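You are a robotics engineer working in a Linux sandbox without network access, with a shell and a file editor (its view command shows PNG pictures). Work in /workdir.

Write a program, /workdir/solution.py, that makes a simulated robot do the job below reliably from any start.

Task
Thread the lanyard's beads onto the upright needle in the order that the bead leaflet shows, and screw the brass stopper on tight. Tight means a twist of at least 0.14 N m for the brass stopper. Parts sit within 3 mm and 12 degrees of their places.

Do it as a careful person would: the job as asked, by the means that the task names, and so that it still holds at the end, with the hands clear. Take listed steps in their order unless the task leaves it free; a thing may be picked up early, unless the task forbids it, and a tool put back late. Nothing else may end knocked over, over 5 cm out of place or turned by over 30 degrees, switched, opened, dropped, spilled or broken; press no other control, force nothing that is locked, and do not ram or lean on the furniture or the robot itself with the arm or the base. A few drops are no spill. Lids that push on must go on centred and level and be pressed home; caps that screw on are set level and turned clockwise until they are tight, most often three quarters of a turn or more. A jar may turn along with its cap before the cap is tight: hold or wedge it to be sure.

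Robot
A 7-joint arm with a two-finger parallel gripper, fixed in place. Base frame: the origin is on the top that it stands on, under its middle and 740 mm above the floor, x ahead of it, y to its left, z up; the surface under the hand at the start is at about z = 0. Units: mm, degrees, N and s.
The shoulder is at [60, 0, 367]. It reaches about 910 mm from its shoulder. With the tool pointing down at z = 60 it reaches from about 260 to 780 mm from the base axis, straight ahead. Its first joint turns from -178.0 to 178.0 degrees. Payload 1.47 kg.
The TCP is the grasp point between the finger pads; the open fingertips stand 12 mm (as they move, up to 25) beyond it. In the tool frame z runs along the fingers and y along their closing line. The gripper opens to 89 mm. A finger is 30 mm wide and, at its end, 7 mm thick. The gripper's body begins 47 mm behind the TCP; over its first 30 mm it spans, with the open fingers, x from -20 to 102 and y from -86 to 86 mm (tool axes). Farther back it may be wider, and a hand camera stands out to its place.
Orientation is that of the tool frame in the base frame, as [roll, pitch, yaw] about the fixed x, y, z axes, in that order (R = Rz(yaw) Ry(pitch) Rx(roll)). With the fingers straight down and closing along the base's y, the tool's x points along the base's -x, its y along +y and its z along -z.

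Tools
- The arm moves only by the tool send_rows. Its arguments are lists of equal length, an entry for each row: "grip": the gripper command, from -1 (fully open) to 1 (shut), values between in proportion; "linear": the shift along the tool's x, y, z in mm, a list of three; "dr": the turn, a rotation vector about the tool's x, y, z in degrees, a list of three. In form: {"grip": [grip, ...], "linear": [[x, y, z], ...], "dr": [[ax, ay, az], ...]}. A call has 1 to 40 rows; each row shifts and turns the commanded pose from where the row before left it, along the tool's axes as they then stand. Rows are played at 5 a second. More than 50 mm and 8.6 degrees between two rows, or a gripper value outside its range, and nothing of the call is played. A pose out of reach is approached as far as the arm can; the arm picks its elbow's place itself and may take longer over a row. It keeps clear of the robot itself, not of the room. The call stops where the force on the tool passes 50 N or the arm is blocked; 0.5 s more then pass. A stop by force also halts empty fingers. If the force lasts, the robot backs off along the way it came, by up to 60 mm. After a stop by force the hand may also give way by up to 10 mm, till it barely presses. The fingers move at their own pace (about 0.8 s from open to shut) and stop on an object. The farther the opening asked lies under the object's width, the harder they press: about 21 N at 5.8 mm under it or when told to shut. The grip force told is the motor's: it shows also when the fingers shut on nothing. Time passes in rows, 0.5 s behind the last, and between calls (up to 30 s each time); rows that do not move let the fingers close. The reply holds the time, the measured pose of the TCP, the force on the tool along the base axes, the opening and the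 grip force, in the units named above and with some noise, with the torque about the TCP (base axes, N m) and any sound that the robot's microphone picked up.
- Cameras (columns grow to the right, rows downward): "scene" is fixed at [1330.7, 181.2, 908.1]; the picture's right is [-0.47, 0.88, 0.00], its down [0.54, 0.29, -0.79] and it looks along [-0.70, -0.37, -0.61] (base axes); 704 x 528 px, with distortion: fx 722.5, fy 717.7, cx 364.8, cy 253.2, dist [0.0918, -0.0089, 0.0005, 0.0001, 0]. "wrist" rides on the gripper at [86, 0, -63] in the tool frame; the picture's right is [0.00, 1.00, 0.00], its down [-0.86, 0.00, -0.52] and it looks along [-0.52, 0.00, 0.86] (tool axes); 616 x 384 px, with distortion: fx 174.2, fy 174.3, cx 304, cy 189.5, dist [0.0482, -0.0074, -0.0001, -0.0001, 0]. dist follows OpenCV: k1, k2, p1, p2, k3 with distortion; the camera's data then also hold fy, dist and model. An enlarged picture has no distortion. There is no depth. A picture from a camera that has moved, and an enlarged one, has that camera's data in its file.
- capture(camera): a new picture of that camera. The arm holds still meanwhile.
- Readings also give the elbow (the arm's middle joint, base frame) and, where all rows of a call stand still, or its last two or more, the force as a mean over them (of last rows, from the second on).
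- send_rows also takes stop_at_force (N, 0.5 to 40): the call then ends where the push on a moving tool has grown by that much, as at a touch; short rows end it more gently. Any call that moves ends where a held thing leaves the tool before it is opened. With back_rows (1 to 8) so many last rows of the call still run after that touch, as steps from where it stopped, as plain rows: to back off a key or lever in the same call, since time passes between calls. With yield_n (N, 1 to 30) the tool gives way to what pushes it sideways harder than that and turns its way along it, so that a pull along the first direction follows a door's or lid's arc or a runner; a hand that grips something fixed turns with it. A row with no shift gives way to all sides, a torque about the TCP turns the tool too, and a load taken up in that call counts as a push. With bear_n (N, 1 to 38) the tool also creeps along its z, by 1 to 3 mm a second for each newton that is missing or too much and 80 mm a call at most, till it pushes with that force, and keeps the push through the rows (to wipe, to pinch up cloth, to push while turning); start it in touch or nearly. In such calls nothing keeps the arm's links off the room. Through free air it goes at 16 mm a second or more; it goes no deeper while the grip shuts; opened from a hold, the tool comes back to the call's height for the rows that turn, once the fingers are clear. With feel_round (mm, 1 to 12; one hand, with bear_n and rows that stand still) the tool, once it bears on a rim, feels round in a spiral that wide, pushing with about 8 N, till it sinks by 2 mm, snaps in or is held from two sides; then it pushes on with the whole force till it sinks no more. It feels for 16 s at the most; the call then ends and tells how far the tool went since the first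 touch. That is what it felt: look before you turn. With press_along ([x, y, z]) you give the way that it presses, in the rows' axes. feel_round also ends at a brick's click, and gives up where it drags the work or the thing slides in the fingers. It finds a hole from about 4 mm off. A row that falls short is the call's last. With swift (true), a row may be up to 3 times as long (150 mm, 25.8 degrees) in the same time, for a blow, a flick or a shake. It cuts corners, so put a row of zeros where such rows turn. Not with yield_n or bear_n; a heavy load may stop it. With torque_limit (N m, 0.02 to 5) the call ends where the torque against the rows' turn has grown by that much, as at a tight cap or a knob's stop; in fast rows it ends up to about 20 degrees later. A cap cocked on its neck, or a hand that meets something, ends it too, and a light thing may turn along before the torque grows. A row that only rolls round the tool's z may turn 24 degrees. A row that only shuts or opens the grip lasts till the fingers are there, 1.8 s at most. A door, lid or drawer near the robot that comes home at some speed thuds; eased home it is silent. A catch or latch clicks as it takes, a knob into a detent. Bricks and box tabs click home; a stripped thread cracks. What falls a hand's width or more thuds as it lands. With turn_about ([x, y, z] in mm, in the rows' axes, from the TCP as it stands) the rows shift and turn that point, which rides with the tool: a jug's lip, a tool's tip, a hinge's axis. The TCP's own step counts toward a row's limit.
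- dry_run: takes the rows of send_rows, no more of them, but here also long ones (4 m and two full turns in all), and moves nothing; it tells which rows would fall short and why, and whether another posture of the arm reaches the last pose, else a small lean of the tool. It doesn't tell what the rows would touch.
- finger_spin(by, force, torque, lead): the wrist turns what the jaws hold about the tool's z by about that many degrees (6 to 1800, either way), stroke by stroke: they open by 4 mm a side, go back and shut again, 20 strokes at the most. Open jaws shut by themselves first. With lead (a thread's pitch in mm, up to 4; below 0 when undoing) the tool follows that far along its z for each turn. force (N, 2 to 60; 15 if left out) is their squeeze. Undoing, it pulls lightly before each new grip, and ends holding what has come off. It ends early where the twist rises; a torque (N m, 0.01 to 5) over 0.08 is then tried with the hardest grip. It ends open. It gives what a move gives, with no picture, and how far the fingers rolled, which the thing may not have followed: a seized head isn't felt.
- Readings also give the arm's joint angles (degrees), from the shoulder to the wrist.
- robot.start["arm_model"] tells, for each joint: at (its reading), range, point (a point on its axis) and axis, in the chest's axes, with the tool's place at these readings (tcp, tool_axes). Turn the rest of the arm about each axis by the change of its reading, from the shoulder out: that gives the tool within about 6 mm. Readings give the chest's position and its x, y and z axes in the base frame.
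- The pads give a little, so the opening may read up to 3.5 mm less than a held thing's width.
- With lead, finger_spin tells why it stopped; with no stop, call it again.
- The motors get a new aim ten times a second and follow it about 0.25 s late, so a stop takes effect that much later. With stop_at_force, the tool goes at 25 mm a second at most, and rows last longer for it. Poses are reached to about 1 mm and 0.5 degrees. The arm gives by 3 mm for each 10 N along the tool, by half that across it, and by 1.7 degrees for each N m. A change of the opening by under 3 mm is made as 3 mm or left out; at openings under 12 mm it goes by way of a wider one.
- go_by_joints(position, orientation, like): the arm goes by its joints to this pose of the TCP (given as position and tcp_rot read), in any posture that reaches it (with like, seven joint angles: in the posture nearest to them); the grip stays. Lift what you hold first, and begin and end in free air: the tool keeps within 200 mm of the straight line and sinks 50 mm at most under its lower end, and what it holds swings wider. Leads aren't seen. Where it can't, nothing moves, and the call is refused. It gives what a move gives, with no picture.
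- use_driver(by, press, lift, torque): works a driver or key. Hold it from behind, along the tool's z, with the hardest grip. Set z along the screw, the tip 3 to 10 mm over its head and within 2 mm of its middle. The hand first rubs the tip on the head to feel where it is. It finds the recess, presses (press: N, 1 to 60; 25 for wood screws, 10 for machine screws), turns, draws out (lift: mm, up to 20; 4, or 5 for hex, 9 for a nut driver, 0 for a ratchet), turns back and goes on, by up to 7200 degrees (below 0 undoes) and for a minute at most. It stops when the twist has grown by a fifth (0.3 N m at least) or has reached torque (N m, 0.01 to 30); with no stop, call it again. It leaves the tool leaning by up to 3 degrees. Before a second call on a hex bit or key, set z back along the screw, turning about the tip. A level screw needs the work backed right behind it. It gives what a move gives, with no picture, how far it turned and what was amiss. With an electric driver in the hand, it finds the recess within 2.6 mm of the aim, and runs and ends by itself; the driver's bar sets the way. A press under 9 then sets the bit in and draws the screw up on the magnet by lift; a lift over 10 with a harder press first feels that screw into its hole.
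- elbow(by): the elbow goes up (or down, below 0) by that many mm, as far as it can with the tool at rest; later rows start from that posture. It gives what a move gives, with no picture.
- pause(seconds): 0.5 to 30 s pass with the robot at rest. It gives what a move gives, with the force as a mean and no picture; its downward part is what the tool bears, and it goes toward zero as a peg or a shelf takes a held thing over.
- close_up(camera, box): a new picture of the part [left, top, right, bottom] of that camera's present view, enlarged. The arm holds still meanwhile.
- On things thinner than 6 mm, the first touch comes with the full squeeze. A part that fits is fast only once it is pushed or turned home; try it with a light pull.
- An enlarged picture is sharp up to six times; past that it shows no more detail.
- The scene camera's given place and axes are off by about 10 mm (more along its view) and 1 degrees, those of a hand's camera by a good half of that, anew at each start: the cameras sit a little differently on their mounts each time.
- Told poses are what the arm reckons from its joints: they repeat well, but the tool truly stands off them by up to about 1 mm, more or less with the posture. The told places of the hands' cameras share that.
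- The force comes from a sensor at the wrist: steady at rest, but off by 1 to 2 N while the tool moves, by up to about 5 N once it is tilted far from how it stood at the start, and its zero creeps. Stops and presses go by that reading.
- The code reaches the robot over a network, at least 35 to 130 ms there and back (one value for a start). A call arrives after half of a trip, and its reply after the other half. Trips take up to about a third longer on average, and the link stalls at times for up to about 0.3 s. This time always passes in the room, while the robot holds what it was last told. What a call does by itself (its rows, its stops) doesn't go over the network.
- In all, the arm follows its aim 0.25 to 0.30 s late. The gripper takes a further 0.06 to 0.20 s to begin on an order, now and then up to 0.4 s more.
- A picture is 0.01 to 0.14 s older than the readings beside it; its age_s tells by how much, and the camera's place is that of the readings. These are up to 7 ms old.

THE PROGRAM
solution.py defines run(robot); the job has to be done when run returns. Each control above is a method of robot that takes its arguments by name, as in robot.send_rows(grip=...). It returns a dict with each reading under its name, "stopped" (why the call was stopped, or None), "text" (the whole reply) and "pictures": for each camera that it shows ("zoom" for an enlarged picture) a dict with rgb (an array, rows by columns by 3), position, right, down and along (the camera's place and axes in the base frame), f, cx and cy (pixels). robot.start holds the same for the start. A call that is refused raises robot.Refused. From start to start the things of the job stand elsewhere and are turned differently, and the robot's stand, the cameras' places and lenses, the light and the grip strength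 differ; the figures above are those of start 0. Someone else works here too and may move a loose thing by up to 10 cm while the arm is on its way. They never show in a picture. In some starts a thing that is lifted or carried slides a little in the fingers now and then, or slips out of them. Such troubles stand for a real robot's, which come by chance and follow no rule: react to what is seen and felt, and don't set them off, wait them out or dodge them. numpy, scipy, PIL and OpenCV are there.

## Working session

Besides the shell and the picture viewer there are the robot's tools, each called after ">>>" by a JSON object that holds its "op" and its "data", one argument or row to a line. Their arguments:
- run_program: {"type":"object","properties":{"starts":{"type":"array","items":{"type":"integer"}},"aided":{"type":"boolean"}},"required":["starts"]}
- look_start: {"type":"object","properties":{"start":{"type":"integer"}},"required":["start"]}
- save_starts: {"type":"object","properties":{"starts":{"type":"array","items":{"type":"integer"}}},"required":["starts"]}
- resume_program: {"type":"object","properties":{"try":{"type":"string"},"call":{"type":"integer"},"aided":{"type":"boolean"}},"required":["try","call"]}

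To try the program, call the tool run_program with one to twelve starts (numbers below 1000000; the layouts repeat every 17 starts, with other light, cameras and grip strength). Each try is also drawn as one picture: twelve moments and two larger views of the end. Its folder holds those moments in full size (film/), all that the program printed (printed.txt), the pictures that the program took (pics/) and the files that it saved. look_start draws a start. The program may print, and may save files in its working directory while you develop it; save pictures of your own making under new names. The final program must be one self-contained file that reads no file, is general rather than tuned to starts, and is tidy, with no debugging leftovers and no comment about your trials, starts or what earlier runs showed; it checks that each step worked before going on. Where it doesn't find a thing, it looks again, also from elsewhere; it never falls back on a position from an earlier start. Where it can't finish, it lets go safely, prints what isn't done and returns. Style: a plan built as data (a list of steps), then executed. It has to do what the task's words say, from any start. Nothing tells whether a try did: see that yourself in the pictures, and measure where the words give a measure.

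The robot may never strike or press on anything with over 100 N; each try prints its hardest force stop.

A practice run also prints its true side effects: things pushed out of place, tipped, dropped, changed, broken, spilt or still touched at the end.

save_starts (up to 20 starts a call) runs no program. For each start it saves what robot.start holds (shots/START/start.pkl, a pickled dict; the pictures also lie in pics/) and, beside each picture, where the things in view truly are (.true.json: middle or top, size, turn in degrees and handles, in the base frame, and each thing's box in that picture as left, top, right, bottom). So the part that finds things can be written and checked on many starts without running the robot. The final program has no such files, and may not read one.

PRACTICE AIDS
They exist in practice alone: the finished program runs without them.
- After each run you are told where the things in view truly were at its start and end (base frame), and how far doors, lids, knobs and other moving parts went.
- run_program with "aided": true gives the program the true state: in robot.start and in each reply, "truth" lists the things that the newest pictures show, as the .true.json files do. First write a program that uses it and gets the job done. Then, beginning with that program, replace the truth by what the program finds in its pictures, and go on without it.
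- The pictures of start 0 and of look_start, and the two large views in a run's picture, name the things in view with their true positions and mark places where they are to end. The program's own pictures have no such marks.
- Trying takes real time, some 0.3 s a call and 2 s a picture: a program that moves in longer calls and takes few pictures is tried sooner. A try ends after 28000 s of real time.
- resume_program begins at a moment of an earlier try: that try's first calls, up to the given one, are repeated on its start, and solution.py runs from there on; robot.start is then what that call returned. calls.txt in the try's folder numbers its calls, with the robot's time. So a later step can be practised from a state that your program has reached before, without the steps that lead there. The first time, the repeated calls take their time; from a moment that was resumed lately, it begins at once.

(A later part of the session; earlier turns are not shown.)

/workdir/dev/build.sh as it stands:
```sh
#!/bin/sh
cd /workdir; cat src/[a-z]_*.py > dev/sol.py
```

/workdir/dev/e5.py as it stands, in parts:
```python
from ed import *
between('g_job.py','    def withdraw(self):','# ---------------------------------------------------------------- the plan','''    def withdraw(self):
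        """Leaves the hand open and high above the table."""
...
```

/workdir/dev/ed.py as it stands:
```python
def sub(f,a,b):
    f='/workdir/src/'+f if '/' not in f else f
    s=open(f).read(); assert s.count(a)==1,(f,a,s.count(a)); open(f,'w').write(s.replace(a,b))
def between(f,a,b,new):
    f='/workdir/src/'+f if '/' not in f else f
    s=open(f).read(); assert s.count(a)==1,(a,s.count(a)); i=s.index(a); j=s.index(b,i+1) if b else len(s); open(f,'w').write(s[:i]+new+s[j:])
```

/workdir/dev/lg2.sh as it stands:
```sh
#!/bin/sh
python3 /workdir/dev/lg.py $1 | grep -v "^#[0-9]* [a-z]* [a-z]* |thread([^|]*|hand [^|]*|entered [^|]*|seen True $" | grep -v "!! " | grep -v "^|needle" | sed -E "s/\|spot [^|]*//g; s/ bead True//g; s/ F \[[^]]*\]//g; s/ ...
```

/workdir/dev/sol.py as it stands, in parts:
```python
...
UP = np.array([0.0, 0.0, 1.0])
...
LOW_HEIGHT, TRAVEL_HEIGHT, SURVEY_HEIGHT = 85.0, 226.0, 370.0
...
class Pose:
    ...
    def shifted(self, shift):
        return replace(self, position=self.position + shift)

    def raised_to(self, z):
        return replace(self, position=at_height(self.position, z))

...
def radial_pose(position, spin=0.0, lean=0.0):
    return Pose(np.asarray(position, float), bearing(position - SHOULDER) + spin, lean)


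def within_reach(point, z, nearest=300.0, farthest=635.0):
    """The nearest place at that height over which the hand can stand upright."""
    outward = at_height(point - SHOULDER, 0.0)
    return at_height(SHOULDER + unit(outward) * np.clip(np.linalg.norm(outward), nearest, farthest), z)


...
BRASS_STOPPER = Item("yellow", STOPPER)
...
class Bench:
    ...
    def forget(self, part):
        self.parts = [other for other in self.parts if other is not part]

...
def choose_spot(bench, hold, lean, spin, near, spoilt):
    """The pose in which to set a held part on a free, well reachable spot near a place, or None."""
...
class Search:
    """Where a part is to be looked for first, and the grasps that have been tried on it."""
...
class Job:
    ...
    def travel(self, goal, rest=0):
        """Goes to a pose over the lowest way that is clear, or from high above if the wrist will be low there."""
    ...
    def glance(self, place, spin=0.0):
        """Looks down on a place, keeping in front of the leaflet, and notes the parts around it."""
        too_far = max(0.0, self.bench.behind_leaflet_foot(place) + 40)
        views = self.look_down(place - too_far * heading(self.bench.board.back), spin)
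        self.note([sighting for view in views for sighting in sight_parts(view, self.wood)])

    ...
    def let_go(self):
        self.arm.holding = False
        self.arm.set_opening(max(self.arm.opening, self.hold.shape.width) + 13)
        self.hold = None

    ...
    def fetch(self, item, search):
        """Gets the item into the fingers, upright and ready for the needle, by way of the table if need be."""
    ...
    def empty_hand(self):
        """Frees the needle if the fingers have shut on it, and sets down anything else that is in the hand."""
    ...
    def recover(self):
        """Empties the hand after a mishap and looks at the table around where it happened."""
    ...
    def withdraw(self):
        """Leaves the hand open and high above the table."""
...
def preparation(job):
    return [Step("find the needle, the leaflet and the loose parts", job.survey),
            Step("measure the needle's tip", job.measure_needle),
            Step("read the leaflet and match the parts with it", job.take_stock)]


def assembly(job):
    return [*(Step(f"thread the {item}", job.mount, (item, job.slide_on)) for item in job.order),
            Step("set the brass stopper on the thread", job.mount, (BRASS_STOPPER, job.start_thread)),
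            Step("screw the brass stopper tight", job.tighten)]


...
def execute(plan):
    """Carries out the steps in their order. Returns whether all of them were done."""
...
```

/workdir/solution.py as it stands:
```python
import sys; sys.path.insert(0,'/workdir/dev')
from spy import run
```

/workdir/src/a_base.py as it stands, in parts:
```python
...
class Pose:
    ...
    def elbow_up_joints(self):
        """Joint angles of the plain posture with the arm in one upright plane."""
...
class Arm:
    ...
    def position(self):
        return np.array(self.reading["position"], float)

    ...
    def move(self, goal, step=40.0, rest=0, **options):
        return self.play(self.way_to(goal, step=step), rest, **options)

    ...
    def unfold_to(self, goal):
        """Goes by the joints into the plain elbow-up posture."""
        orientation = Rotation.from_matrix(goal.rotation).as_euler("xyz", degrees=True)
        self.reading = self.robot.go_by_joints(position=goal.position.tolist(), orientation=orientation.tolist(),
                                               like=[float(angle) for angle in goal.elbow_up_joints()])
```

```bash
cd /workdir; cat src/d_shape.py src/e_leaflet.py
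```

```text
# ---------------------------------------------------------------- the parts' shapes and poses

@dataclass(frozen=True)
class Shape:
    """A part about its hole's axis. profile holds (radius, height) pairs; open_ends are the ends with a hole."""
    name: str
    profile: tuple
    sides: int = 32
    open_ends: tuple = (-1, 1)

    @cached_property
    def corners(self):
        angles = (np.arange(self.sides) + 0.5) * 2 * np.pi / self.sides
        return np.array([(radius * np.cos(angle), radius * np.sin(angle), z)
                         for radius, z in self.profile for angle in angles], np.float32)

    @property
    def half_height(self):
        return self.profile[-1][1]

    @property
    def width(self):
        return 2 * float(self.corners[:, 0].max())

    @property
    def shoulder(self):
        """The height at which the widest stretch ends."""
        return max(self.profile, key=lambda point: (round(point[0], 2), point[1]))[1]

    @property
    def has_flats(self):
        return self.sides == 6

    def reach(self, frames, direction):
        """How far the part stands out from its middle in that direction."""
        return ((direction @ frames) @ self.corners.T).max(-1)


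def bulging(middle_radius, end_radius, half_height):
    sag = middle_radius - end_radius
    arc = (half_height ** 2 + sag ** 2) / (2 * sag)
    angles = np.linspace(-1, 1, 9) * np.arcsin(half_height / arc)
    return tuple(zip(middle_radius - arc * (1 - np.cos(angles)), arc * np.sin(angles)))


DISC = Shape("disc", ((10.8, -5.0), (12.0, -3.8), (12.0, 3.8), (10.8, 5.0)))
ROUND = Shape("round", bulging(10.5, 5.4, 9.0))
BARREL = Shape("barrel", bulging(9.0, 7.0, 10.0))
HEX = Shape("hex", ((10.8, -7.5), (11.55, -6.8), (11.55, 6.8), (10.8, 7.5)), sides=6)
STOPPER = Shape("stopper", ((10.1, -8.0), (10.9, -7.2), (10.9, 3.2), (10.1, 4.0), (5.7, 6.6), (3.0, 7.6), (0.0, 8.0)),
                open_ends=(-1,))
BEADS = (DISC, ROUND, BARREL, HEX)

OUTLINE_WEIGHT = 60.0
EDGE_OFFSET, EDGE_DOUBT = -0.15, 0.18


def ring(count):
    angles = np.arange(count) * 2 * np.pi / count
    return np.column_stack([np.cos(angles), np.sin(angles)]).astype(np.float32)


def across(direction):
    """Two unit vectors square to each other and to the direction."""
    first = unit(np.cross(direction, np.eye(3)[np.argmin(abs(direction))]))
    return np.array([first, np.cross(direction, first)])


@dataclass(frozen=True)
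class Outline:
    """A part in one picture: its middle, three candidates for each point of its edge, and the log brightness."""
    view: View
    middle: np.ndarray
    pixels: np.ndarray
    brightness: np.ndarray


def colour_change(view, lines, scale):
    """How fast the colour changes along lines of pixels; a change of shade alone counts less."""
    logs = cv2.remap(np.log(cv2.GaussianBlur(view.rgb, (0, 0), max(0.8, 0.18 * scale)) + 25),
                     lines.astype(np.float32), None, cv2.INTER_CUBIC, borderMode=cv2.BORDER_REPLICATE)
    change = np.gradient(logs, axis=1)
    return np.linalg.norm(change - 0.45 * change.mean(-1, keepdims=True), axis=-1)


def edges_along(view, pixels, normals, scale, inward, outward):
    """The outline made of the three sharpest edges on each normal, within so many mm of the points."""
    steps = np.arange(-inward, outward, 0.08) * scale
    change = colour_change(view, pixels[:, None] + steps[:, None] * normals[:, None], scale)
    sharp = change - 0.8 * gaussian_filter1d(change, 10, axis=1, mode="nearest")
    sharp[(sharp < maximum_filter1d(sharp, 7, axis=1)) | (sharp < 0.2 * sharp.max(1, keepdims=True))] = 0
    sharp[:, [0, -1]] = 0
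    order = np.argsort(-sharp, axis=1)[:, :3]
    order = np.where(np.take_along_axis(sharp, order, 1) > 0, order, order[:, :1])
    edges = (pixels[:, None] + normals[:, None] * steps[order][..., None])[sharp.any(1)]
    return Outline(view, pixels.mean(0), edges, np.log(cv2.GaussianBlur(view.rgb, (0, 0), 0.25 * scale).max(-1) + 6))


def evenly(hull, count=64):
    """Evenly spaced points on a convex polygon, with their outward normals."""
    closed = np.vstack([hull, hull[:1]]).astype(float)
    run = np.concatenate([[0], np.cumsum(np.linalg.norm(np.diff(closed, axis=0), axis=1))])
    points = np.column_stack([np.interp(np.arange(count) * run[-1] / count, run, axis) for axis in closed.T])
    normals = unit(np.roll(points, -1, 0) - np.roll(points, 1, 0))[:, ::-1] * [1, -1]
    return points, normals * np.sign(((points - points.mean(0)) * normals).sum())


def outline_near(view, family, place, within, wood):
    """The outline of the bead-sized patch of that colour family nearest to a place, or None.

    Stretches that border on something other than the table are left out, as long as enough remain.
    """
    scale, pixel = view.scale(place), view.pixels(place)
    masks = colour_masks(view.rgb, wood_in(view.rgb, wood))
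    mask = cv2.morphologyEx(masks[family].astype(np.uint8), cv2.MORPH_CLOSE, disc_kernel(0.8 * scale))
    for contour in outlines(mask, 20):
        cv2.fillPoly(mask, [contour], 1)
    mask = cv2.morphologyEx(mask, cv2.MORPH_OPEN, disc_kernel(1.2 * scale))
    found = [contour for contour in patches(mask, scale, 0.0 if family == "black" else 34.0)
             if cv2.contourArea(contour) > 130 * scale ** 2]
    offsets = [np.linalg.norm(contour.mean(0) - pixel) / scale for contour in found]
    if not found or min(offsets) > within:
        return None
    points, normals = evenly(cv2.convexHull(found[int(np.argmin(offsets))])[:, 0])
    inner, outer = (values_at(image, (points + gap * scale * normals)[None])[0]
                    for image, gap in ((mask, -1.2), (masks["table"], 3.5)))
    clear = (inner > 0.5) & (outer > 0.5)
    clear |= clear.sum() < 26
    outline = edges_along(view, points[clear], normals[clear], scale, 1.5, 2.8)
    return replace(outline, middle=points.mean(0)) if len(outline.pixels) > 20 else None


def outline_about(view, shape, frame, centre, strip=np.inf):
    """The edges near a part's expected outline, within an upright strip so many mm wide; or None."""
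    scale, corners = view.scale(centre), view.pixels(centre + shape.corners @ frame.T)
    points, normals = evenly(cv2.convexHull(corners.astype(np.float32))[:, 0], 112)
    within = abs(points[:, 0] - view.pixels(centre)[0]) < strip * scale / 2
    outline = edges_along(view, points[within], normals[within], scale, 2.6, 2.6)
    return outline if len(outline.pixels) > 24 else None


def find_needle_tip(view, guess, within):
    """The pixel, within so many mm of a guess, that looks most like the middle of the needle's rounded end."""
    scale, middle = view.scale(guess), view.pixels(guess)
    sides = across(unit(guess - view.origin))
    dome = NEEDLE_RADIUS * ring(32) @ sides
    hull = cv2.convexHull(view.pixels(np.vstack([guess + dome, guess + dome - 8 * UP])).astype(np.float32))[:, 0]
    points, normals = evenly(hull, 72)
    shaft = view.pixels(guess - 8 * UP) - middle
    along = (points - middle) @ shaft / (shaft @ shaft)
    weights = np.where(along < 0, 2.0, 1.0) * (along < 1)
    logs = np.log(cv2.GaussianBlur(view.rgb, (0, 0), 0.15 * scale) + 25)
    steps = np.arange(-within * scale, within * scale, 0.5)
    shifts = np.stack(np.meshgrid(steps, steps), -1)

    def edge(point, normal):
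        inner, outer = (cv2.remap(logs, (point + side * normal + shifts).astype(np.float32), None, cv2.INTER_LINEAR,
                                  borderMode=cv2.BORDER_REPLICATE) for side in (-0.15 * scale, 0.15 * scale))
        return np.sqrt(np.linalg.norm(outer - inner, axis=-1))

    score = sum(weight * (edge(point, normal) - 0.7 * edge(point + 0.9 * scale * normal, normal))
                for point, normal, weight in zip(points, normals, weights) if weight) / weights.sum()
    return middle + shifts[np.unravel_index(np.argmax(score), score.shape)]


def hole_contrast(shape, outline, frames, centres):
    """How much darker than its rim the picture is where each pose would show the hole."""
    toward = unit(outline.view.origin - centres)
    facing = np.einsum("hi,hi->h", frames[:, :, 2], toward)
    end = np.sign(facing)
    marks = np.concatenate([1.4 * ring(8), 4.4 * ring(12)])
    points = (centres + (end * shape.half_height)[:, None] * frames[:, :, 2])[:, None] \
        + marks @ frames[:, :, :2].transpose(0, 2, 1)
    shades = np.nan_to_num(outline.view.sample(outline.brightness, points))
    contrast = np.quantile(shades[:, 8:], 0.25, axis=1) - shades[:, :8].mean(1)
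    return np.clip(contrast, 0, 0.9) * (abs(facing) > 0.3) * np.isin(end, shape.open_ends)


def fit_centres(shape, seen, frames, guess, held_by):
    """For each frame, the middle that fits the outlines best, and the misfit there in mm.

    held_by(shape, frames) lists what else is known, as (direction, middle's place along it, doubt).
    """
    frames, normals, count = frames.astype(np.float32), ring(96), len(frames)
    corners, sights = frames @ shape.corners.T, []
    for outline in seen:
        distance = np.linalg.norm(guess - outline.view.origin)
        along = (guess - outline.view.origin) / distance
        sides, rays = across(along), outline.view.rays(outline.pixels)
        flat = (sides @ corners / (1 + along @ corners / distance)[:, None]).astype(np.float32)
        points = (distance * rays @ sides.T / (rays @ along)[:, None]).reshape(-1, 3, 2)
        sights.append((along / distance, sides, points[:, 0], points - points[:, :1], (normals @ flat).max(-1)))
    known = [(np.append(direction, 0.0), place - guess @ direction, doubt)
             for direction, place, doubt in held_by(shape, frames)] + [(np.eye(4)[3], EDGE_OFFSET, EDGE_DOUBT)]
    values = np.zeros((count, 4))
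    for tolerance in (4.0, 1.5, 0.6, 0.3, 0.3, 0.3):
        matrix, vector, misfit = np.tile(np.eye(4) * 1e-3, (count, 1, 1)), np.zeros((count, 4)), np.zeros(count)
        shift, offset = values[:, :3], values[:, 3:]
        for growth, sides, points, others, reach in sights:
            moved = points * (1 + shift @ growth)[:, None, None] - (shift @ sides.T)[:, None]
            beyond = moved.astype(np.float32) @ normals.T - reach[:, None]
            normal = normals[beyond.argmax(-1)]
            gaps = beyond.max(-1, keepdims=True) - offset[..., None] + np.einsum("hpi,pci->hpc", normal, others)
            gap = np.take_along_axis(gaps, abs(gaps).argmin(-1, keepdims=True), -1)[..., 0]
            slope = np.dstack([(normal * points).sum(-1, keepdims=True) * growth - normal @ sides, -np.ones_like(gap)])
            weighted = slope * (OUTLINE_WEIGHT / len(points) / (1 + (gap / tolerance) ** 2))[..., None]
            matrix += weighted.transpose(0, 2, 1) @ slope
            vector -= (weighted * gap[..., None]).sum(1)
            misfit += np.minimum(abs(gap), 1.2).mean(1) / len(sights)
        for direction, place, doubt in known:
            gap = values @ direction - place
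            matrix += np.outer(direction, direction) / doubt ** 2
            vector -= gap[:, None] * direction / doubt ** 2
            misfit += 0.01 * (gap / doubt) ** 2
        values += np.linalg.solve(matrix, vector[..., None])[..., 0]
    return guess + values[:, :3], misfit


@dataclass(frozen=True)
class Fit:
    """A part's pose. The frame's z is along the hole and its x square to a flat."""
    shape: Shape
    centre: np.ndarray
    frame: np.ndarray
    misfit: float
    score: float

    @property
    def axis(self):
        """The end of the hole's axis that has to point up."""
        axis = self.frame[:, 2]
        return -axis if axis[2] < 0 and len(self.shape.open_ends) == 2 else axis

    @property
    def tilt(self):
        return round(float(np.degrees(np.arccos(np.clip(self.axis[2], -1, 1)))))


def best_fit(shape, seen, frames, guess, held_by):
    centres, misfits = fit_centres(shape, seen, frames, guess, held_by)
    scores = misfits - 0.2 * np.mean([hole_contrast(shape, outline, frames, centres) for outline in seen], axis=0)
    best = int(np.argmin(scores))
    return Fit(shape, centres[best], frames[best], float(misfits[best]), float(scores[best]))


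def frames_from(bearings, tilts, rolls):
    return Rotation.from_euler("ZYZ", list(product(bearings, tilts, rolls)), degrees=True).as_matrix()


def resting_on(height):
    return lambda shape, frames: [(UP, height + shape.reach(frames, -UP), 0.7)]


def standing_over(place):
    return lambda shape, frames: [(axis, place @ axis, 0.4) for axis in np.eye(3)[:2]]


def fit_upright(shape, seen, guess, held_by):
    return best_fit(shape, seen, frames_from(np.arange(0, 60, 2) if shape.has_flats else [0], [0], [0]), guess, held_by)


def fit_any_way(shape, seen, guess, held_by):
    """The best pose however the part lies; one that is all but upright is taken to be so."""
    spacing = 15.0 if shape.has_flats else 10.0
    tilts = np.arange(0.0, 91.0 if len(shape.open_ends) == 2 else 181.0, spacing)
    rolls = np.arange(0, 60, 15) if shape.has_flats else [0]
    frames = np.concatenate([frames_from(np.linspace(0, 360, 1 + int(360 * np.sin(np.radians(tilt)) / spacing),
                                                     endpoint=False), [tilt], rolls) for tilt in tilts])
    fit = best_fit(shape, seen, frames, guess, held_by)
    steps = np.array(list(product(range(-2, 3), range(-2, 3), (-2, 0, 2) if shape.has_flats else (0,))))
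    for step in (3.5, 1.2):
        frames = fit.frame @ Rotation.from_rotvec(step * steps, degrees=True).as_matrix()
        fit = best_fit(shape, seen, frames, fit.centre, held_by)
    upright = fit_upright(shape, seen, fit.centre, held_by)
    return upright if fit.tilt < 20 or upright.score < fit.score + 0.02 else fit


def fit_in_hand(shape, outline, guess, frame, line):
    """The pose of a held part, which may have turned about the closing line."""
    def held_by(shape, frames):
        return [(line, guess @ line, 0.8), (UP, guess[2], 0.2)]

    frames = np.array([turn(line, angle) @ frame for angle in np.arange(-90, 90, 3)])
    fit, upright = (best_fit(shape, [outline], some, guess, held_by) for some in (frames, frames[30:31]))
    if fit.tilt < 14 or upright.score < fit.score + 0.04:
        return replace(upright, frame=np.eye(3))
    return fit


def crossing_point(seen):
    """The point nearest to the rays through the middles of some outlines."""
    rays = [outline.view.rays(outline.middle)[0] for outline in seen]
    off_ray = [np.eye(3) - np.outer(ray, ray) for ray in rays]
    return np.linalg.lstsq(sum(off_ray), sum(m @ outline.view.origin for m, outline in zip(off_ray, seen)), rcond=None)[0]


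# ---------------------------------------------------------------- the leaflet

BEAD_PANELS, PANELS_IN_A_ROW = range(1, 10), 5
FIRST_BADGE, PANEL_SIZE = np.array([81.0, 26.0]), np.array([79.0, 87.5])
DRAWN_FROM = (30.0, 25.0)
WOOD_TINT = np.array([0.66, 0.62, 0.52])
FAMILY_OF = {"black": "black", "orange": "reddish", "red": "reddish", "yellow": "yellowish",
             "green": "green", "blue": "blue"}


@dataclass(frozen=True)
class Item:
    colour: str
    shape: Shape

    @property
    def family(self):
        return FAMILY_OF[self.colour]

    def __str__(self):
        return "brass stopper" if self.shape is STOPPER else f"{self.colour} {self.shape.name} bead"


BRASS_STOPPER = Item("yellow", STOPPER)


def colour_name(pixels, white):
    """The colour of the brighter half of some pixels, which are lit like the given white."""
    pixels = pixels / white
    red, green, blue = np.median(pixels[pixels.max(1) >= np.median(pixels.max(1))], axis=0)
    top, low = max(red, green, blue), min(red, green, blue)
    if top < 0.13 or low > 0.68 * top:
        return "black"
    if top != red:
        return "blue" if top == blue else "green"
    hue = (green - blue) / (red - low)
    return "yellow" if hue > 0.45 else "orange" if hue > 0.07 else "red"


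def badge_points(board, panel, across=0.0, down=0.0):
    middle = FIRST_BADGE + PANEL_SIZE * divmod(panel, PANELS_IN_A_ROW)[::-1]
    return board.points(middle[0] + np.asarray(across), middle[1] + np.asarray(down))


def proportions(points):
    """How far a flat figure reaches all round, with its place and size taken out."""
    reach = (ring(24) @ points.T).max(1)
    widths = reach[:12] + reach[12:]
    return widths / widths.mean()


def drawn_proportions(shape):
    elevation, side = DRAWN_FROM
    return proportions((shape.corners @ (turn((1, 0, 0), elevation) @ turn(UP, side)).T)[:, [0, 2]])


@dataclass(frozen=True)
class Likeness:
    """What a drawing or a part looks like: its colour, and how badly each shape fits it."""
    colour: str
    misfits: dict


def read_badge(view, board, panel):
    """What the bead on a panel's badge looks like, or None."""
    cell, steps = 0.25, np.arange(-26, 26, 0.25)
    patch = view.sample(view.rgb, badge_points(board, panel, *np.meshgrid(steps, steps)))
    if np.isnan(patch).mean() > 0.5:
        return None
    white = np.nanquantile(patch.reshape(-1, 3), 0.65, axis=0)
    patch = np.where(np.isnan(patch), white, patch)
    ink = ((cv2.GaussianBlur(patch, (0, 0), 1) / white).min(-1) < 0.5).astype(np.uint8)
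    ink = cv2.morphologyEx(ink, cv2.MORPH_CLOSE, disc_kernel(0.5 / cell))
    icons = [icon for icon in outlines(cv2.morphologyEx(ink, cv2.MORPH_OPEN, disc_kernel(3.5 / cell)), 90 / cell ** 2)
             if icon.min() > 0 and icon.max() < len(steps) - 1 and np.ptp(icon, axis=0).max() < 24 / cell]
    if not icons:
        return None
    icon = min(icons, key=lambda outline: np.linalg.norm(outline.mean(0) - len(steps) / 2))
    inside = cv2.erode(cv2.fillPoly(np.zeros_like(ink), [icon], 1), disc_kernel(1.5 / cell)) > 0
    return Likeness(colour_name(patch[inside], white),
                    {shape: 6 * np.std(drawn_proportions(shape) - proportions(icon)) for shape in BEADS})


def colour_within(outline, wood):
    """The colour of the part inside an outline."""
    view, edge = outline.view, outline.pixels[:, 0]
    inside = np.zeros(view.rgb.shape[:2], np.uint8)
    cv2.fillConvexPoly(inside, cv2.convexHull((0.85 * edge + 0.15 * outline.middle).astype(np.int32)), 1)
    return colour_name(view.rgb[inside > 0], wood_in(view.rgb, wood) / WOOD_TINT)


def pair_up(wanted, found):
    """For each wanted likeness the index of the found one that matches and their Item; None if one lacks a match."""
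    def misfits(one, other):
        return {shape: misfit + other.misfits[shape] for shape, misfit in one.misfits.items()}

    costs = np.array([[min(misfits(one, other).values()) + (one.colour != other.colour) for other in found]
                      for one in wanted]).reshape(len(wanted), len(found))
    rows, columns = linear_sum_assignment(costs)
    if len(rows) < len(wanted) or costs[rows, columns].max() > 0.9:
        return None
    totals = [misfits(wanted[row], found[column]) for row, column in zip(rows, columns)]
    return [(column, Item(one.colour, min(total, key=total.get))) for one, column, total in zip(wanted, columns, totals)]


def seen_on_needle(view, item, centre, wood):
    """Whether the picture has the item's colour where the item's near side would be."""
    toward = bearing(view.origin - centre)
    radius, rise = 0.45 * item.shape.width, 0.5 * item.shape.half_height
    points = np.array([centre + radius * heading(toward + angle) + z * UP
                       for angle in range(-40, 41, 10) for z in np.linspace(-0.4 * rise, rise, 5)])
    masks = colour_masks(view.rgb, wood_in(view.rgb, wood))
    return np.nan_to_num(view.sample(masks[item.family], points[None])).mean() > 0.5
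```

```bash
cd /workdir; ls runs | tail -12; dev/lg2.sh 019_start127 900 2>/dev/null | head -30; grep -n "Refused\|no way" -B12 runs/019_start127/log.txt | cut -c1-260 | head -70
```

```text
017_start131
017_start132
017_start133
018_start122
019_start119
019_start122
019_start123
019_start127
019_start130
019_start132
019_start133
019_start135
===== 019_start127
#70 blue barrel |shift(0,10,-7.5,34) 
#78  blue barrel: it slipped out of the fingers |ex 692,-187 |ex 649,-124 |erect(-51,-8,-5.5,40) 
#102 Traceback (most recent call last): 
#102  File "/workdir/dev/spy.py", line 53, in co 
#102  try: g0(step) 
#102  ~~^^^^^^ 
#102  File "/workdir/dev/sol.py", line 1817, in carry_out 
#102  step.action(*step.arguments) 
#102  ~~~~~~~~~~~^^^^^^^^^^^^^^^^^ 
#102  File "/workdir/dev/sol.py", line 1711, in mount 
#102  part = self.fetch(item, search) 
#102  File "/workdir/dev/sol.py", line 1697, in fetch 
#102  self.relay(grasp, fit) 
#102  ~~~~~~~~~~^^^^^^^^^^^^ 
#102  File "/workdir/dev/sol.py", line 1606, in relay 
#102  self.put_down(min(grasp.lean + fit.tilt, STEEPEST_LEAN), 0.0) 
#102  ~~~~~~~~~~~~~^^^^^^^^^^^^^^^^^^^^^^^^^^^^^^^^^^^^^^^^^^^^^^^^ 
#102  File "/workdir/dev/sol.py", line 1593, in put_down 
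#102  self.travel(pose.shifted(25 * UP)) 
#102  ~~~~~~~~~~~^^^^^^^^^^^^^^^^^^^^^^^ 
#102  File "/workdir/dev/sol.py", line 1275, in travel 
#102  arm.unfold_to(goal.raised_to(SURVEY_HEIGHT)) 
#102  ~~~~~~~~~~~~~^^^^^^^^^^^^^^^^^^^^^^^^^^^^^^^ 
#102  File "/workdir/dev/sol.py", line 254, in unfold_to 
#102  self.reading = self.robot.go_by_joints(position=goal.position.tolist(), orientation=orientation.tolist(), 
#102  ~~~~~~~~~~~~~~~~~~~~~~~^^^^^^^^^^^^^^^^^^^^^^^^^^^^^^^^^^^^^^^^^^^^^^^^^^^^^^^^^^^^^^^^^^^ 
#102  like=[float(angle) for angle in goal.elbow_up_joints()]) 
#102  ^^^^^^^^^^^^^^^^^^^^^^^^^^^^^^^^^^^^^^^^^^^^^^^^^^^^^^^^ 
#102  File "/workdir/dev/spy.py", line 11, in call 
173-  File "/workdir/dev/sol.py", line 254, in unfold_to
174-    self.reading = self.robot.go_by_joints(position=goal.position.tolist(), orientation=orientation.tolist(),
175-                   ~~~~~~~~~~~~~~~~~~~~~~~^^^^^^^^^^^^^^^^^^^^^^^^^^^^^^^^^^^^^^^^^^^^^^^^^^^^^^^^^^^^^^^^^^^
176-                                           like=[float(angle) for angle in goal.elbow_up_joints()])
177-                                           ^^^^^^^^^^^^^^^^^^^^^^^^^^^^^^^^^^^^^^^^^^^^^^^^^^^^^^^^
178-  File "/workdir/dev/spy.py", line 11, in call
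179-    s.n+=1; r=f(**kw)
180-              ~^^^^^^
183-           ~~~~~~~~~~~~^^
186:Refused: it found no way there; nothing moved
187:Stopped: it found no way there; nothing moved. Not done: thread the blue barrel bead; thread the yellow hex bead; thread the red round bead; thread the green hex bead; thread the orange barrel bead; thread the blue round bead; thread the black disc bead; s
```

```bash
cd /workdir; sed -n 112,152p runs/019_start127/log.txt | cut -c1-250; cat dev/x_elbow.py; cat dev/kin.py | head -60
```

```text
  >> pick barrel [ 768.11 -228.12   10.09] tilt 0 brg 0 mis 0.13 sc -0.05 ('TRUE', 'barre', array([ 0.11, -0.12,  0.09]), 0, 70.0)
  >> held [-7.03  0.   17.54] table -0.3
  >> spot Pose(position=array([ 696.52, -188.6 ,   28.55]), yaw=np.float64(-16.504454757078086), lean=10)
    #78 119.9 send_r11  [696.7, -188.0, 53.8] [179.9, -9.7, -16.3] F [-0.4, -0.2, 0.0] w 3.6 [-18, 54, 2, 86, -3, 30, 2]  
  blue barrel bead: it slipped out of the fingers
  >> spot Pose(position=array([ 699.54, -189.5 ,   28.64]), yaw=np.float64(-16.504454757078086), lean=0.0)
    #79 122.2 send_r8  [699.8, -190.0, 54.5] [-179.7, -0.2, -16.8] F [-0.5, 0.4, 0.2] w 3.2 [-18, 60, 2, 70, -2, 49, 1]  
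    #80 123.8 send_r5 {'stop_at_force': 4.0} [700.1, -189.2, 32.6] [179.9, 0.1, -16.3] F [-0.3, 0.0, -0.2] w 3.2 [-18, 64, 2, 68, -2, 48, 1]  
    #81 126.2 send_r9 {'stop_at_force': 3.0} [699.4, -189.6, 24.7] [179.9, 0.2, -16.3] F [-0.4, 0.1, 0.7] w 3.2 [-18, 64, 2, 68, -2, 48, 1] stopped in row 9: the force on the tool changed by as much as was aske 
    #82 127.1 send_r1  [699.4, -189.6, 24.7] [179.9, 0.2, -16.3] F [-0.4, 0.0, 0.6] w 3.2 [-18, 64, 2, 68, -2, 48, 1]  
    #83 128.8 send_r3  [699.5, -189.8, 25.2] [179.9, 0.1, -16.8] F [-0.4, -0.9, 1.6] w 30.8 [-18, 64, 2, 68, -2, 48, 2]  
    #84 132.3 send_r14  [667.6, -180.3, 369.8] [-179.8, -0.1, -16.3] F [0.0, 0.2, 0.0] w 30.8 [-18, 34, 2, 63, -1, 83, 0]  
    #85 pic
    #86 pic
    #87 136.0 send_r9  [542.8, -277.4, 225.7] [179.9, 0.2, -45.0] F [0.0, 0.4, 0.2] w 30.8 [-24, 23, -6, 104, 3, 53, 13]  
    #88 pic
  >> examined blue [ 692.6  -187.61    8.  ] blue barrel bead False
    #89 138.8 send_r5  [498.3, -213.1, 225.5] [180.0, -0.3, -40.8] F [-0.4, -0.1, 0.0] w 30.8 [-21, 10, -5, 122, 1, 47, 14]  
    #90 pic
    #91 142.7 send_r10  [740.2, -92.4, 226.2] [-180.0, 0.2, -22.7] F [-0.6, 0.1, 0.3] w 30.8 [-9, 52, 2, 57, -2, 72, 16]  
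    #92 pic
  >> any2 barrel [ 649.26 -124.33    9.37] tilt 82 brg -64 mis 0.15 sc 0.04 ('TRUE', 'barre', array([ 1.26, -0.33,  0.37]), 86, 27.0)
  >> any2 round [ 648.93 -123.84    9.88] tilt 59 brg -158 mis 0.53 sc 0.53 ('TRUE', 'barre', array([0.93, 0.16, 0.88]), 86, 27.0)
    #93 146.9 send_r10  [497.7, 25.8, 225.2] [179.7, -0.1, 3.4] F [-0.4, 0.1, 0.3] w 30.8 [-6, 2, 10, 132, -1, 45, 1]  
    #94 pic
  >> any3 barrel [ 649.6  -124.27    9.53] tilt 82 brg -64 mis 0.22 sc 0.14 ('TRUE', 'barre', array([ 1.6 , -0.27,  0.53]), 86, 27.0)
  >> any3 round [ 649.67 -124.11   10.63] tilt 59 brg -158 mis 0.68 sc 0.68 ('TRUE', 'barre', array([ 1.67, -0.11,  1.63]), 86, 27.0)
  >> examined blue [ 649.6  -124.27    9.53] blue barrel bead True
  >> grasp ('erect', 'spin -51 lean -8 off -5.5 open 40')
    #95 150.8 send_r12  [652.9, -130.9, 73.0] [-180.0, 8.1, -63.6] F [-0.3, 0.3, 0.1] w 40.0 [-14, 50, -1, 85, 9, 50, 44]  
    #96 pic
    #97 151.8 send_r1  [654.5, -132.4, 65.1] [-179.9, 8.0, -63.6] F [-0.3, -0.1, 0.2] w 40.0 [-14, 51, -1, 85, 9, 50, 43]  
    #98 153.9 send_r7 {'stop_at_force': 4.0} [653.4, -132.1, 30.0] [-179.9, 8.0, -63.6] F [-0.1, 0.2, 0.3] w 40.0 [-14, 56, 0, 83, 9, 47, 43]  
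    #99 155.8 send_r8 {'stop_at_force': 3.0} [653.1, -131.7, 26.3] [-179.9, 8.0, -63.6] F [-0.4, 0.4, 0.8] w 40.0 [-14, 56, 0, 83, 9, 46, 43] stopped in row 6: the force on the tool changed by as much as was aske 
    #100 156.9 send_r2  [653.5, -131.7, 28.3] [-179.9, 8.1, -63.1] F [-0.2, 0.2, 0.0] w 40.0 [-14, 56, 0, 83, 9, 47, 42]  
    #101 158.5 send_r3  [653.6, -131.7, 28.4] [-179.9, 8.1, -63.1] F [-0.1, 0.2, 0.6] w 17.6 [-14, 56, 0, 83, 9, 47, 42]  
  >> pick barrel [ 649.55 -124.63    9.23] tilt 82 brg -64 mis 0.22 sc 0.04 ('TRUE', 'barre', array([ 1.55, -0.63,  0.23]), 86, 27.0)
  >> held [-5.36  0.   20.13] table -0.41
  >> spot Pose(position=array([563.51, -35.25,  25.75]), yaw=np.float64(-4.004454757078086), lean=62.0)
    #102 162.0 send_r14  [654.3, -132.3, 369.3] [179.8, 8.3, -63.2] F [-0.5, -0.1, 0.0] w 17.6 [-13, 34, -2, 62, 7, 90, 47]  
Traceback (most recent call last):
import sol, numpy as np, spy
from sol import *
def main(robot):
    job=Job(robot); arm=job.arm
    def P(r,b,z,spin,lean): return radial_pose(at_height(SHOULDER+r*heading(b),z),spin,lean)
    arm.unfold_to(P(500,-10,370,0,0))
    for p in (P(450,-30,300,120,0),P(600,0,300,-120,0),P(400,-20,250,0,0),P(600,-20,250,0,0),P(830,0,226,-10,42),P(830,0,100,-10,42),P(820,0,100,-20,48),P(820,0,100,20,48),P(600,0,150,0,62),P(600,0,300,60,20),P(250,0,300,0,-20)):
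        arm.move(p); q=np.round(arm.reading['joint angles']); e=arm.reading['elbow']
        try:
            arm.reading=robot.elbow(by=300); print('RES',np.round(p.position),round(p.spin),p.lean,q,e,'->',np.round(arm.reading['joint angles']),arm.reading['elbow'],np.round(arm.position-p.position,1),arm.reading['stopped'])
        except robot.Refused as ex: print('RES refused',q,ex)
def run(robot): spy.run(robot,main)
import numpy as np
from scipy.spatial.transform import Rotation as Rot
class Kin:
    def __init__(s,start):
        m=start['arm_model']; C=np.array(start['chest axes']).T; c=np.array(start['chest position'])
        s.at=np.array(m['at']); s.rng=np.array(m['range']); s.pt=np.array(m['point'])@C.T+c
        s.ax=np.array(m['axis'])@C.T; s.ax/=np.linalg.norm(s.ax,axis=1)[:,None]
        s.tcp=C@m['tcp']+c; s.R=C@np.array(m['tool_axes']).T
    def fk(s,q):
        R=np.eye(3);t=np.zeros(3);P=[];Ax=[]
        for i in range(7):
            p=R@s.pt[i]+t;a=R@s.ax[i];P.append(p);Ax.append(a)
            Q=Rot.from_rotvec(a*np.radians(q[i]-s.at[i])).as_matrix()
            R=Q@R;t=Q@(t-p)+p
        return R@s.tcp+t,R@s.R,np.array(P),np.array(Ax)
```

```bash
cd /workdir/dev; cat > e1.py <<'EOF'
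from ed import *
between('a_base.py','    def unfold_to(self, goal):','like=[float(angle) for angle in goal.elbow_up_joints()])','''    def unfold_to(self, goal):
        """Goes by the joints into the plain elbow-up posture, or else by rows in the present one."""
        orientation = Rotation.from_matrix(goal.rotation).as_euler("xyz", degrees=True).tolist()
        try:
            self.reading = self.robot.go_by_joints(position=goal.position.tolist(), orientation=orientation,
                                                   like=[float(angle) for angle in goal.elbow_up_joints()])
        except self.robot.Refused:
            self.move(goal, step=25.0)@@''')
EOF
cat ed.py; tail -5 ../src/a_base.py
```

```text
def sub(f,a,b):
    f='/workdir/src/'+f if '/' not in f else f
    s=open(f).read(); assert s.count(a)==1,(f,a,s.count(a)); open(f,'w').write(s.replace(a,b))
def between(f,a,b,new):
    f='/workdir/src/'+f if '/' not in f else f
    s=open(f).read(); assert s.count(a)==1,(a,s.count(a)); i=s.index(a); j=s.index(b,i+1) if b else len(s); open(f,'w').write(s[:i]+new+s[j:])
        """Goes by the joints into the plain elbow-up posture."""
        orientation = Rotation.from_matrix(goal.rotation).as_euler("xyz", degrees=True)
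        self.reading = self.robot.go_by_joints(position=goal.position.tolist(), orientation=orientation.tolist(),
                                               like=[float(angle) for angle in goal.elbow_up_joints()])
```

```bash
cd /workdir/dev; cat > e1.py <<'EOF'
from ed import *
between('a_base.py','    def unfold_to(self, goal):',None,'''    def unfold_to(self, goal):
        """Goes by the joints into the plain elbow-up posture, or else by rows in the present one."""
        orientation = Rotation.from_matrix(goal.rotation).as_euler("xyz", degrees=True).tolist()
        try:
            self.reading = self.robot.go_by_joints(position=goal.position.tolist(), orientation=orientation,
                                                   like=[float(angle) for angle in goal.elbow_up_joints()])
        except self.robot.Refused:
            self.move(goal, step=25.0)
''')
sub('g_job.py','''            arm.unfold_to(goal.raised_to(SURVEY_HEIGHT))
''','''            arm.unfold_to(radial_pose(within_reach(goal.position, SURVEY_HEIGHT)))
''')
EOF
python3 e1.py; sh build.sh; cp sol.py ../solution.py; cd ..; python3 -c "import solution"; wc solution.py
```

```text
 1845 10081 88404 solution.py
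```

>>> {"op": "run_program", "data": {
  "starts": [127,136,137,138]
}}

```text
start 127: the program ran to its end; ended at 527 s after 240 calls; force stops 0; side effects: none; picture: runs/020_start127/film.png
truly, at the start (base frame, mm): disc bead middle [390.0, -127.0, 5.0], turned -43.0 degrees; round bead middle [422.0, -71.0, 9.0], turned -137.0 degrees; barrel bead middle [768.0, -228.0, 10.0], turned 70.0 degrees; hex bead middle [689.0, -22.0, 8.0], turned 157.0 degrees; round bead middle [592.0, -304.0, 9.0], turned -93.0 degrees; hex bead middle [634.0, -110.0, 8.0], turned -134.0 degrees; barrel bead middle [333.0, -281.0, 10.0], turned 73.0 degrees; round bead middle [518.0, -320.0, 9.0], turned -138.0 degrees; disc bead middle [434.0, -222.0, 5.0], turned 122.0 degrees; brass stopper middle [605.0, -183.0, 8.0], turned -108.0 degrees; blue cord plug middle [200.0, -99.0, 7.0], turned -180.0 degrees; blue strand middle [205.0, -225.0, 4.0]
truly, at the end (base frame, mm): disc bead middle [565.0, -225.0, 157.0], turned -30.0 degrees; round bead middle [564.0, -224.0, 39.0], turned -117.0 degrees; barrel bead middle [565.0, -225.0, 58.0], turned 75.0 degrees; hex bead middle [564.0, -225.0, 75.0], turned 111.0 degrees; round bead middle [565.0, -225.0, 91.0], turned -67.0 degrees; hex bead middle [566.0, -225.0, 108.0], turned 178.0 degrees; barrel bead middle [565.0, -225.0, 125.0], turned 113.0 degrees; round bead middle [565.0, -225.0, 144.0], turned -106.0 degrees; disc bead middle [565.0, -225.0, 25.0], turned 120.0 degrees; brass stopper middle [565.0, -225.0, 170.0], turned 49.0 degrees; bead leaflet middle [546.0, -468.0, 133.0], turned -179.0 degrees
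find the needle, the leaflet and the loose parts
measure the needle's tip
read the leaflet and match the parts with it
thread the black disc bead
thread the orange round bead
thread the blue barrel bead
thread the yellow hex bead
thread the red round bead
thread the green hex bead
thread the orange barrel bead
thread the blue round bead
thread the black disc bead
set the brass stopper on the thread
screw the brass stopper tight
take the hand clear
The beads are threaded and the stopper is tight.

start 136: the program ran to its end; ended at 497 s after 223 calls; force stops 0; side effects: none; picture: runs/020_start136/film.png
truly, at the start (base frame, mm): disc bead middle [644.0, -385.0, 5.0], turned 147.0 degrees; round bead middle [423.0, -307.0, 9.0], turned -36.0 degrees; barrel bead middle [567.0, -204.0, 10.0], turned 36.0 degrees; hex bead middle [394.0, -427.0, 8.0], turned 11.0 degrees; round bead middle [469.0, -384.0, 9.0], turned 34.0 degrees; hex bead middle [550.0, -397.0, 8.0], turned -41.0 degrees; barrel bead middle [601.0, -275.0, 10.0], turned 102.0 degrees; round bead middle [300.0, -257.0, 9.0], turned 50.0 degrees; disc bead middle [390.0, -379.0, 5.0], turned 57.0 degrees; brass stopper middle [631.0, -139.0, 8.0], turned -57.0 degrees
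truly, at the end (base frame, mm): disc bead middle [515.0, -325.0, 157.0], turned 145.0 degrees; round bead middle [515.0, -324.0, 39.0], turned -27.0 degrees; hex bead middle [515.0, -325.0, 75.0], turned -127.0 degrees; round bead middle [516.0, -325.0, 91.0], turned 88.0 degrees; hex bead middle [515.0, -324.0, 108.0], turned -3.0 degrees; barrel bead middle [515.0, -325.0, 125.0], turned 89.0 degrees; round bead middle [515.0, -324.0, 144.0], turned 65.0 degrees; disc bead middle [515.0, -325.0, 25.0], turned 49.0 degrees; brass stopper middle [515.0, -325.0, 170.0], turned 163.0 degrees; bead leaflet middle [513.0, -591.0, 133.0], turned -180.0 degrees
find the needle, the leaflet and the loose parts
measure the needle's tip
read the leaflet and match the parts with it
thread the black disc bead
thread the orange round bead
thread the blue barrel bead
thread the yellow hex bead
  yellow hex bead: the fingers did not close on it
thread the red round bead
thread the green hex bead
thread the orange barrel bead
thread the blue round bead
thread the black disc bead
set the brass stopper on the thread
screw the brass stopper tight
take the hand clear
The beads are threaded and the stopper is tight.

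start 137: the program ran to its end; ended at 528 s after 248 calls; force stops 0; side effects: none; picture: runs/020_start137/film.png
truly, at the start (base frame, mm): disc bead middle [253.0, -739.0, 5.0], turned -127.0 degrees; round bead middle [-16.0, -563.0, 9.0], turned 158.0 degrees; barrel bead middle [398.0, -513.0, 10.0], turned -60.0 degrees; hex bead middle [275.0, -627.0, 8.0], turned -23.0 degrees; round bead middle [151.0, -467.0, 9.0], turned -84.0 degrees; hex bead middle [97.0, -575.0, 8.0], turned -8.0 degrees; barrel bead middle [179.0, -684.0, 10.0], turned -75.0 degrees; round bead middle [172.0, -373.0, 9.0], turned 11.0 degrees; disc bead middle [201.0, -502.0, 5.0], turned 180.0 degrees; brass stopper middle [17.0, -439.0, 8.0], turned -157.0 degrees
truly, at the end (base frame, mm): disc bead middle [170.0, -558.0, 157.0], turned -121.0 degrees; round bead middle [170.0, -558.0, 39.0], turned 168.0 degrees; barrel bead middle [170.0, -558.0, 58.0], turned -78.0 degrees; hex bead middle [170.0, -559.0, 75.0], turned -45.0 degrees; round bead middle [170.0, -558.0, 91.0], turned -58.0 degrees; hex bead middle [170.0, -559.0, 108.0], turned 73.0 degrees; barrel bead middle [169.0, -558.0, 125.0], turned -55.0 degrees; round bead middle [170.0, -558.0, 144.0], turned 16.0 degrees; disc bead middle [170.0, -558.0, 25.0], turned -101.0 degrees; brass stopper middle [170.0, -559.0, 170.0], turned 38.0 degrees; bead leaflet middle [32.0, -803.0, 133.0], turned 136.0 degrees
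find the needle, the leaflet and the loose parts
measure the needle's tip
read the leaflet and match the parts with it
thread the black disc bead
thread the orange round bead
thread the blue barrel bead
thread the yellow hex bead
thread the red round bead
thread the green hex bead
thread the orange barrel bead
thread the blue round bead
thread the black disc bead
set the brass stopper on the thread
  brass stopper: it has shifted in the fingers
screw the brass stopper tight
take the hand clear
The beads are threaded and the stopper is tight.

start 138: the program ran to its end; ended at 681 s after 337 calls; force stops 0; side effects: none; picture: runs/020_start138/film.png
truly, at the start (base frame, mm): disc bead middle [647.0, -221.0, 5.0], turned 15.0 degrees; round bead middle [362.0, -334.0, 9.0], turned 30.0 degrees; barrel bead middle [725.0, -187.0, 10.0], turned 27.0 degrees; hex bead middle [408.0, -339.0, 8.0], turned 102.0 degrees; round bead middle [514.0, -225.0, 9.0], turned 155.0 degrees; hex bead middle [650.0, -167.0, 8.0], turned 152.0 degrees; barrel bead middle [491.0, -409.0, 10.0], turned -81.0 degrees; round bead middle [732.0, -313.0, 9.0], turned -29.0 degrees; disc bead middle [542.0, -281.0, 5.0], turned 29.0 degrees; brass stopper middle [676.0, -424.0, 8.0], turned 74.0 degrees
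truly, at the end (base frame, mm): disc bead middle [615.0, -325.0, 157.0], turned 9.0 degrees; round bead middle [616.0, -325.0, 39.0], turned 31.0 degrees; barrel bead middle [615.0, -325.0, 58.0], turned 11.0 degrees; hex bead middle [615.0, -325.0, 75.0], turned 117.0 degrees; round bead middle [614.0, -325.0, 91.0], turned 152.0 degrees; hex bead middle [615.0, -325.0, 108.0], turned 122.0 degrees; barrel bead middle [615.0, -326.0, 125.0], turned -64.0 degrees; round bead middle [615.0, -325.0, 144.0], turned -36.0 degrees; disc bead middle [615.0, -325.0, 25.0], turned 13.0 degrees; brass stopper middle [615.0, -325.0, 170.0], turned -57.0 degrees; bead leaflet middle [588.0, -597.0, 133.0], turned 179.0 degrees
find the needle, the leaflet and the loose parts
measure the needle's tip
read the leaflet and match the parts with it
thread the black disc bead
  black disc bead: it has shifted in the fingers
thread the orange round bead
thread the blue barrel bead
thread the yellow hex bead
thread the red round bead
thread the green hex bead
  green hex bead: it has shifted in the fingers
thread the orange barrel bead
thread the blue round bead
thread the black disc bead
set the brass stopper on the thread
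  brass stopper: it has shifted in the fingers
  brass stopper: it has shifted in the fingers
screw the brass stopper tight
take the hand clear
The beads are threaded and the stopper is tight.
```

```bash
cd /workdir/dev; cp ../solution.py sol_ok1.py; cat > x_drop.py <<'EOF'
import sol, numpy as np, spy
from sol import *
def main(robot):
    job=Job(robot); arm=job.arm
    for s in preparation(job): s.action()
    rng=np.random.default_rng(int(abs(arm.position[0]*1000+arm.position[1]*77))%100000)
    items=job.order[:5]+[BRASS_STOPPER]
    for item in items:
        try:
            part=job.fetch(item,Search(job.bench.needle,[]))
            pose=choose_spot(job.bench,job.hold,62.0,0.0,arm.position,[])
            lean=rng.uniform(45,62)
            pose=replace(pose,lean=lean)
            job.travel(pose.shifted(rng.uniform(15,70)*UP))
            job.let_go(); job.bench.forget(part)
            job.travel(replace(pose,lean=20.0).raised_to(TRAVEL_HEIGHT))
            job.glance(pose.position)
            print('RES dropped',item)
        except Mishap as m:
            print('RES mishap',m); job.recover()
    done=execute(assembly(job))
    if job.hold: job.empty_hand()
    job.withdraw()
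def run(robot): spy.run(robot,main)
EOF
printf "import sys; sys.path.insert(0,'/workdir/dev')\nfrom x_drop import run\n" > ../solution.py; cat lg.py
```

```text
import sys,re,glob
"""compact log: lg.py pattern [level]"""
lvl=int(sys.argv[2]) if len(sys.argv)>2 else 0
for d in sorted(glob.glob('/workdir/runs/'+sys.argv[1]+'*')):
    print('=====',d.split('/')[-1]); n=''; line=''; pushes=0
    for l in open(d+'/log.txt'):
        l=l.rstrip()
        m=re.match(r'\s+#(\d+)',l)
        if m:
            n=m.group(1)
            if "'stop_at_force': 4.5" in l: pushes+=1
            if 'stopped' in l and 'as much as was aske' not in l or 'sound' in l or 'finger' in l[:30]: print('\n   ',re.sub(r'\[-?\d+(, -?\d+){6}\]','',l.strip())[:260],end=' ')
            continue
        l=re.sub(r'\s+',' ',l).replace('array','').replace("'",'').replace('[ ','[')
        if l.startswith(' >> '):
            l=l[4:]
            if lvl==0:
                if l.startswith(('mount','stock','held','any','pick','size')): continue
                if l.startswith('hand'):
                    m=re.match(r'hand (\[.*?\]).*(tilt \d+).*(mis \S+)',l); l='hand '+' '.join(m.groups())
                if l.startswith('grasp'): l=re.sub(r'grasp \((\w+), spin (\S+) lean (\S+) off (\S+) open (\d+)\)',r'\1(\2,\3,\4,\5)',l)
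                if l.startswith('needle'): l=l[:40]
                if l.startswith('spot') and 'None' not in l: l=re.sub(r'Pose\(position=\((.*?)\), yaw.*lean=(.*)\)',r'\1 \2',l).replace('np.float64','')
            if l.startswith('entered'): l+=' p%d'%pushes
            if l.startswith(('seen','hand')): pushes=0
            print(('\n   #%s '%n if lvl else '|')+l,end=' ')
        elif l.startswith(('find the','measure the','read the','take the hand')) : pass
        else: print('\n#%s'%n,l.replace('thread the ','').replace(' bead',''),end=' ')
    print()
```

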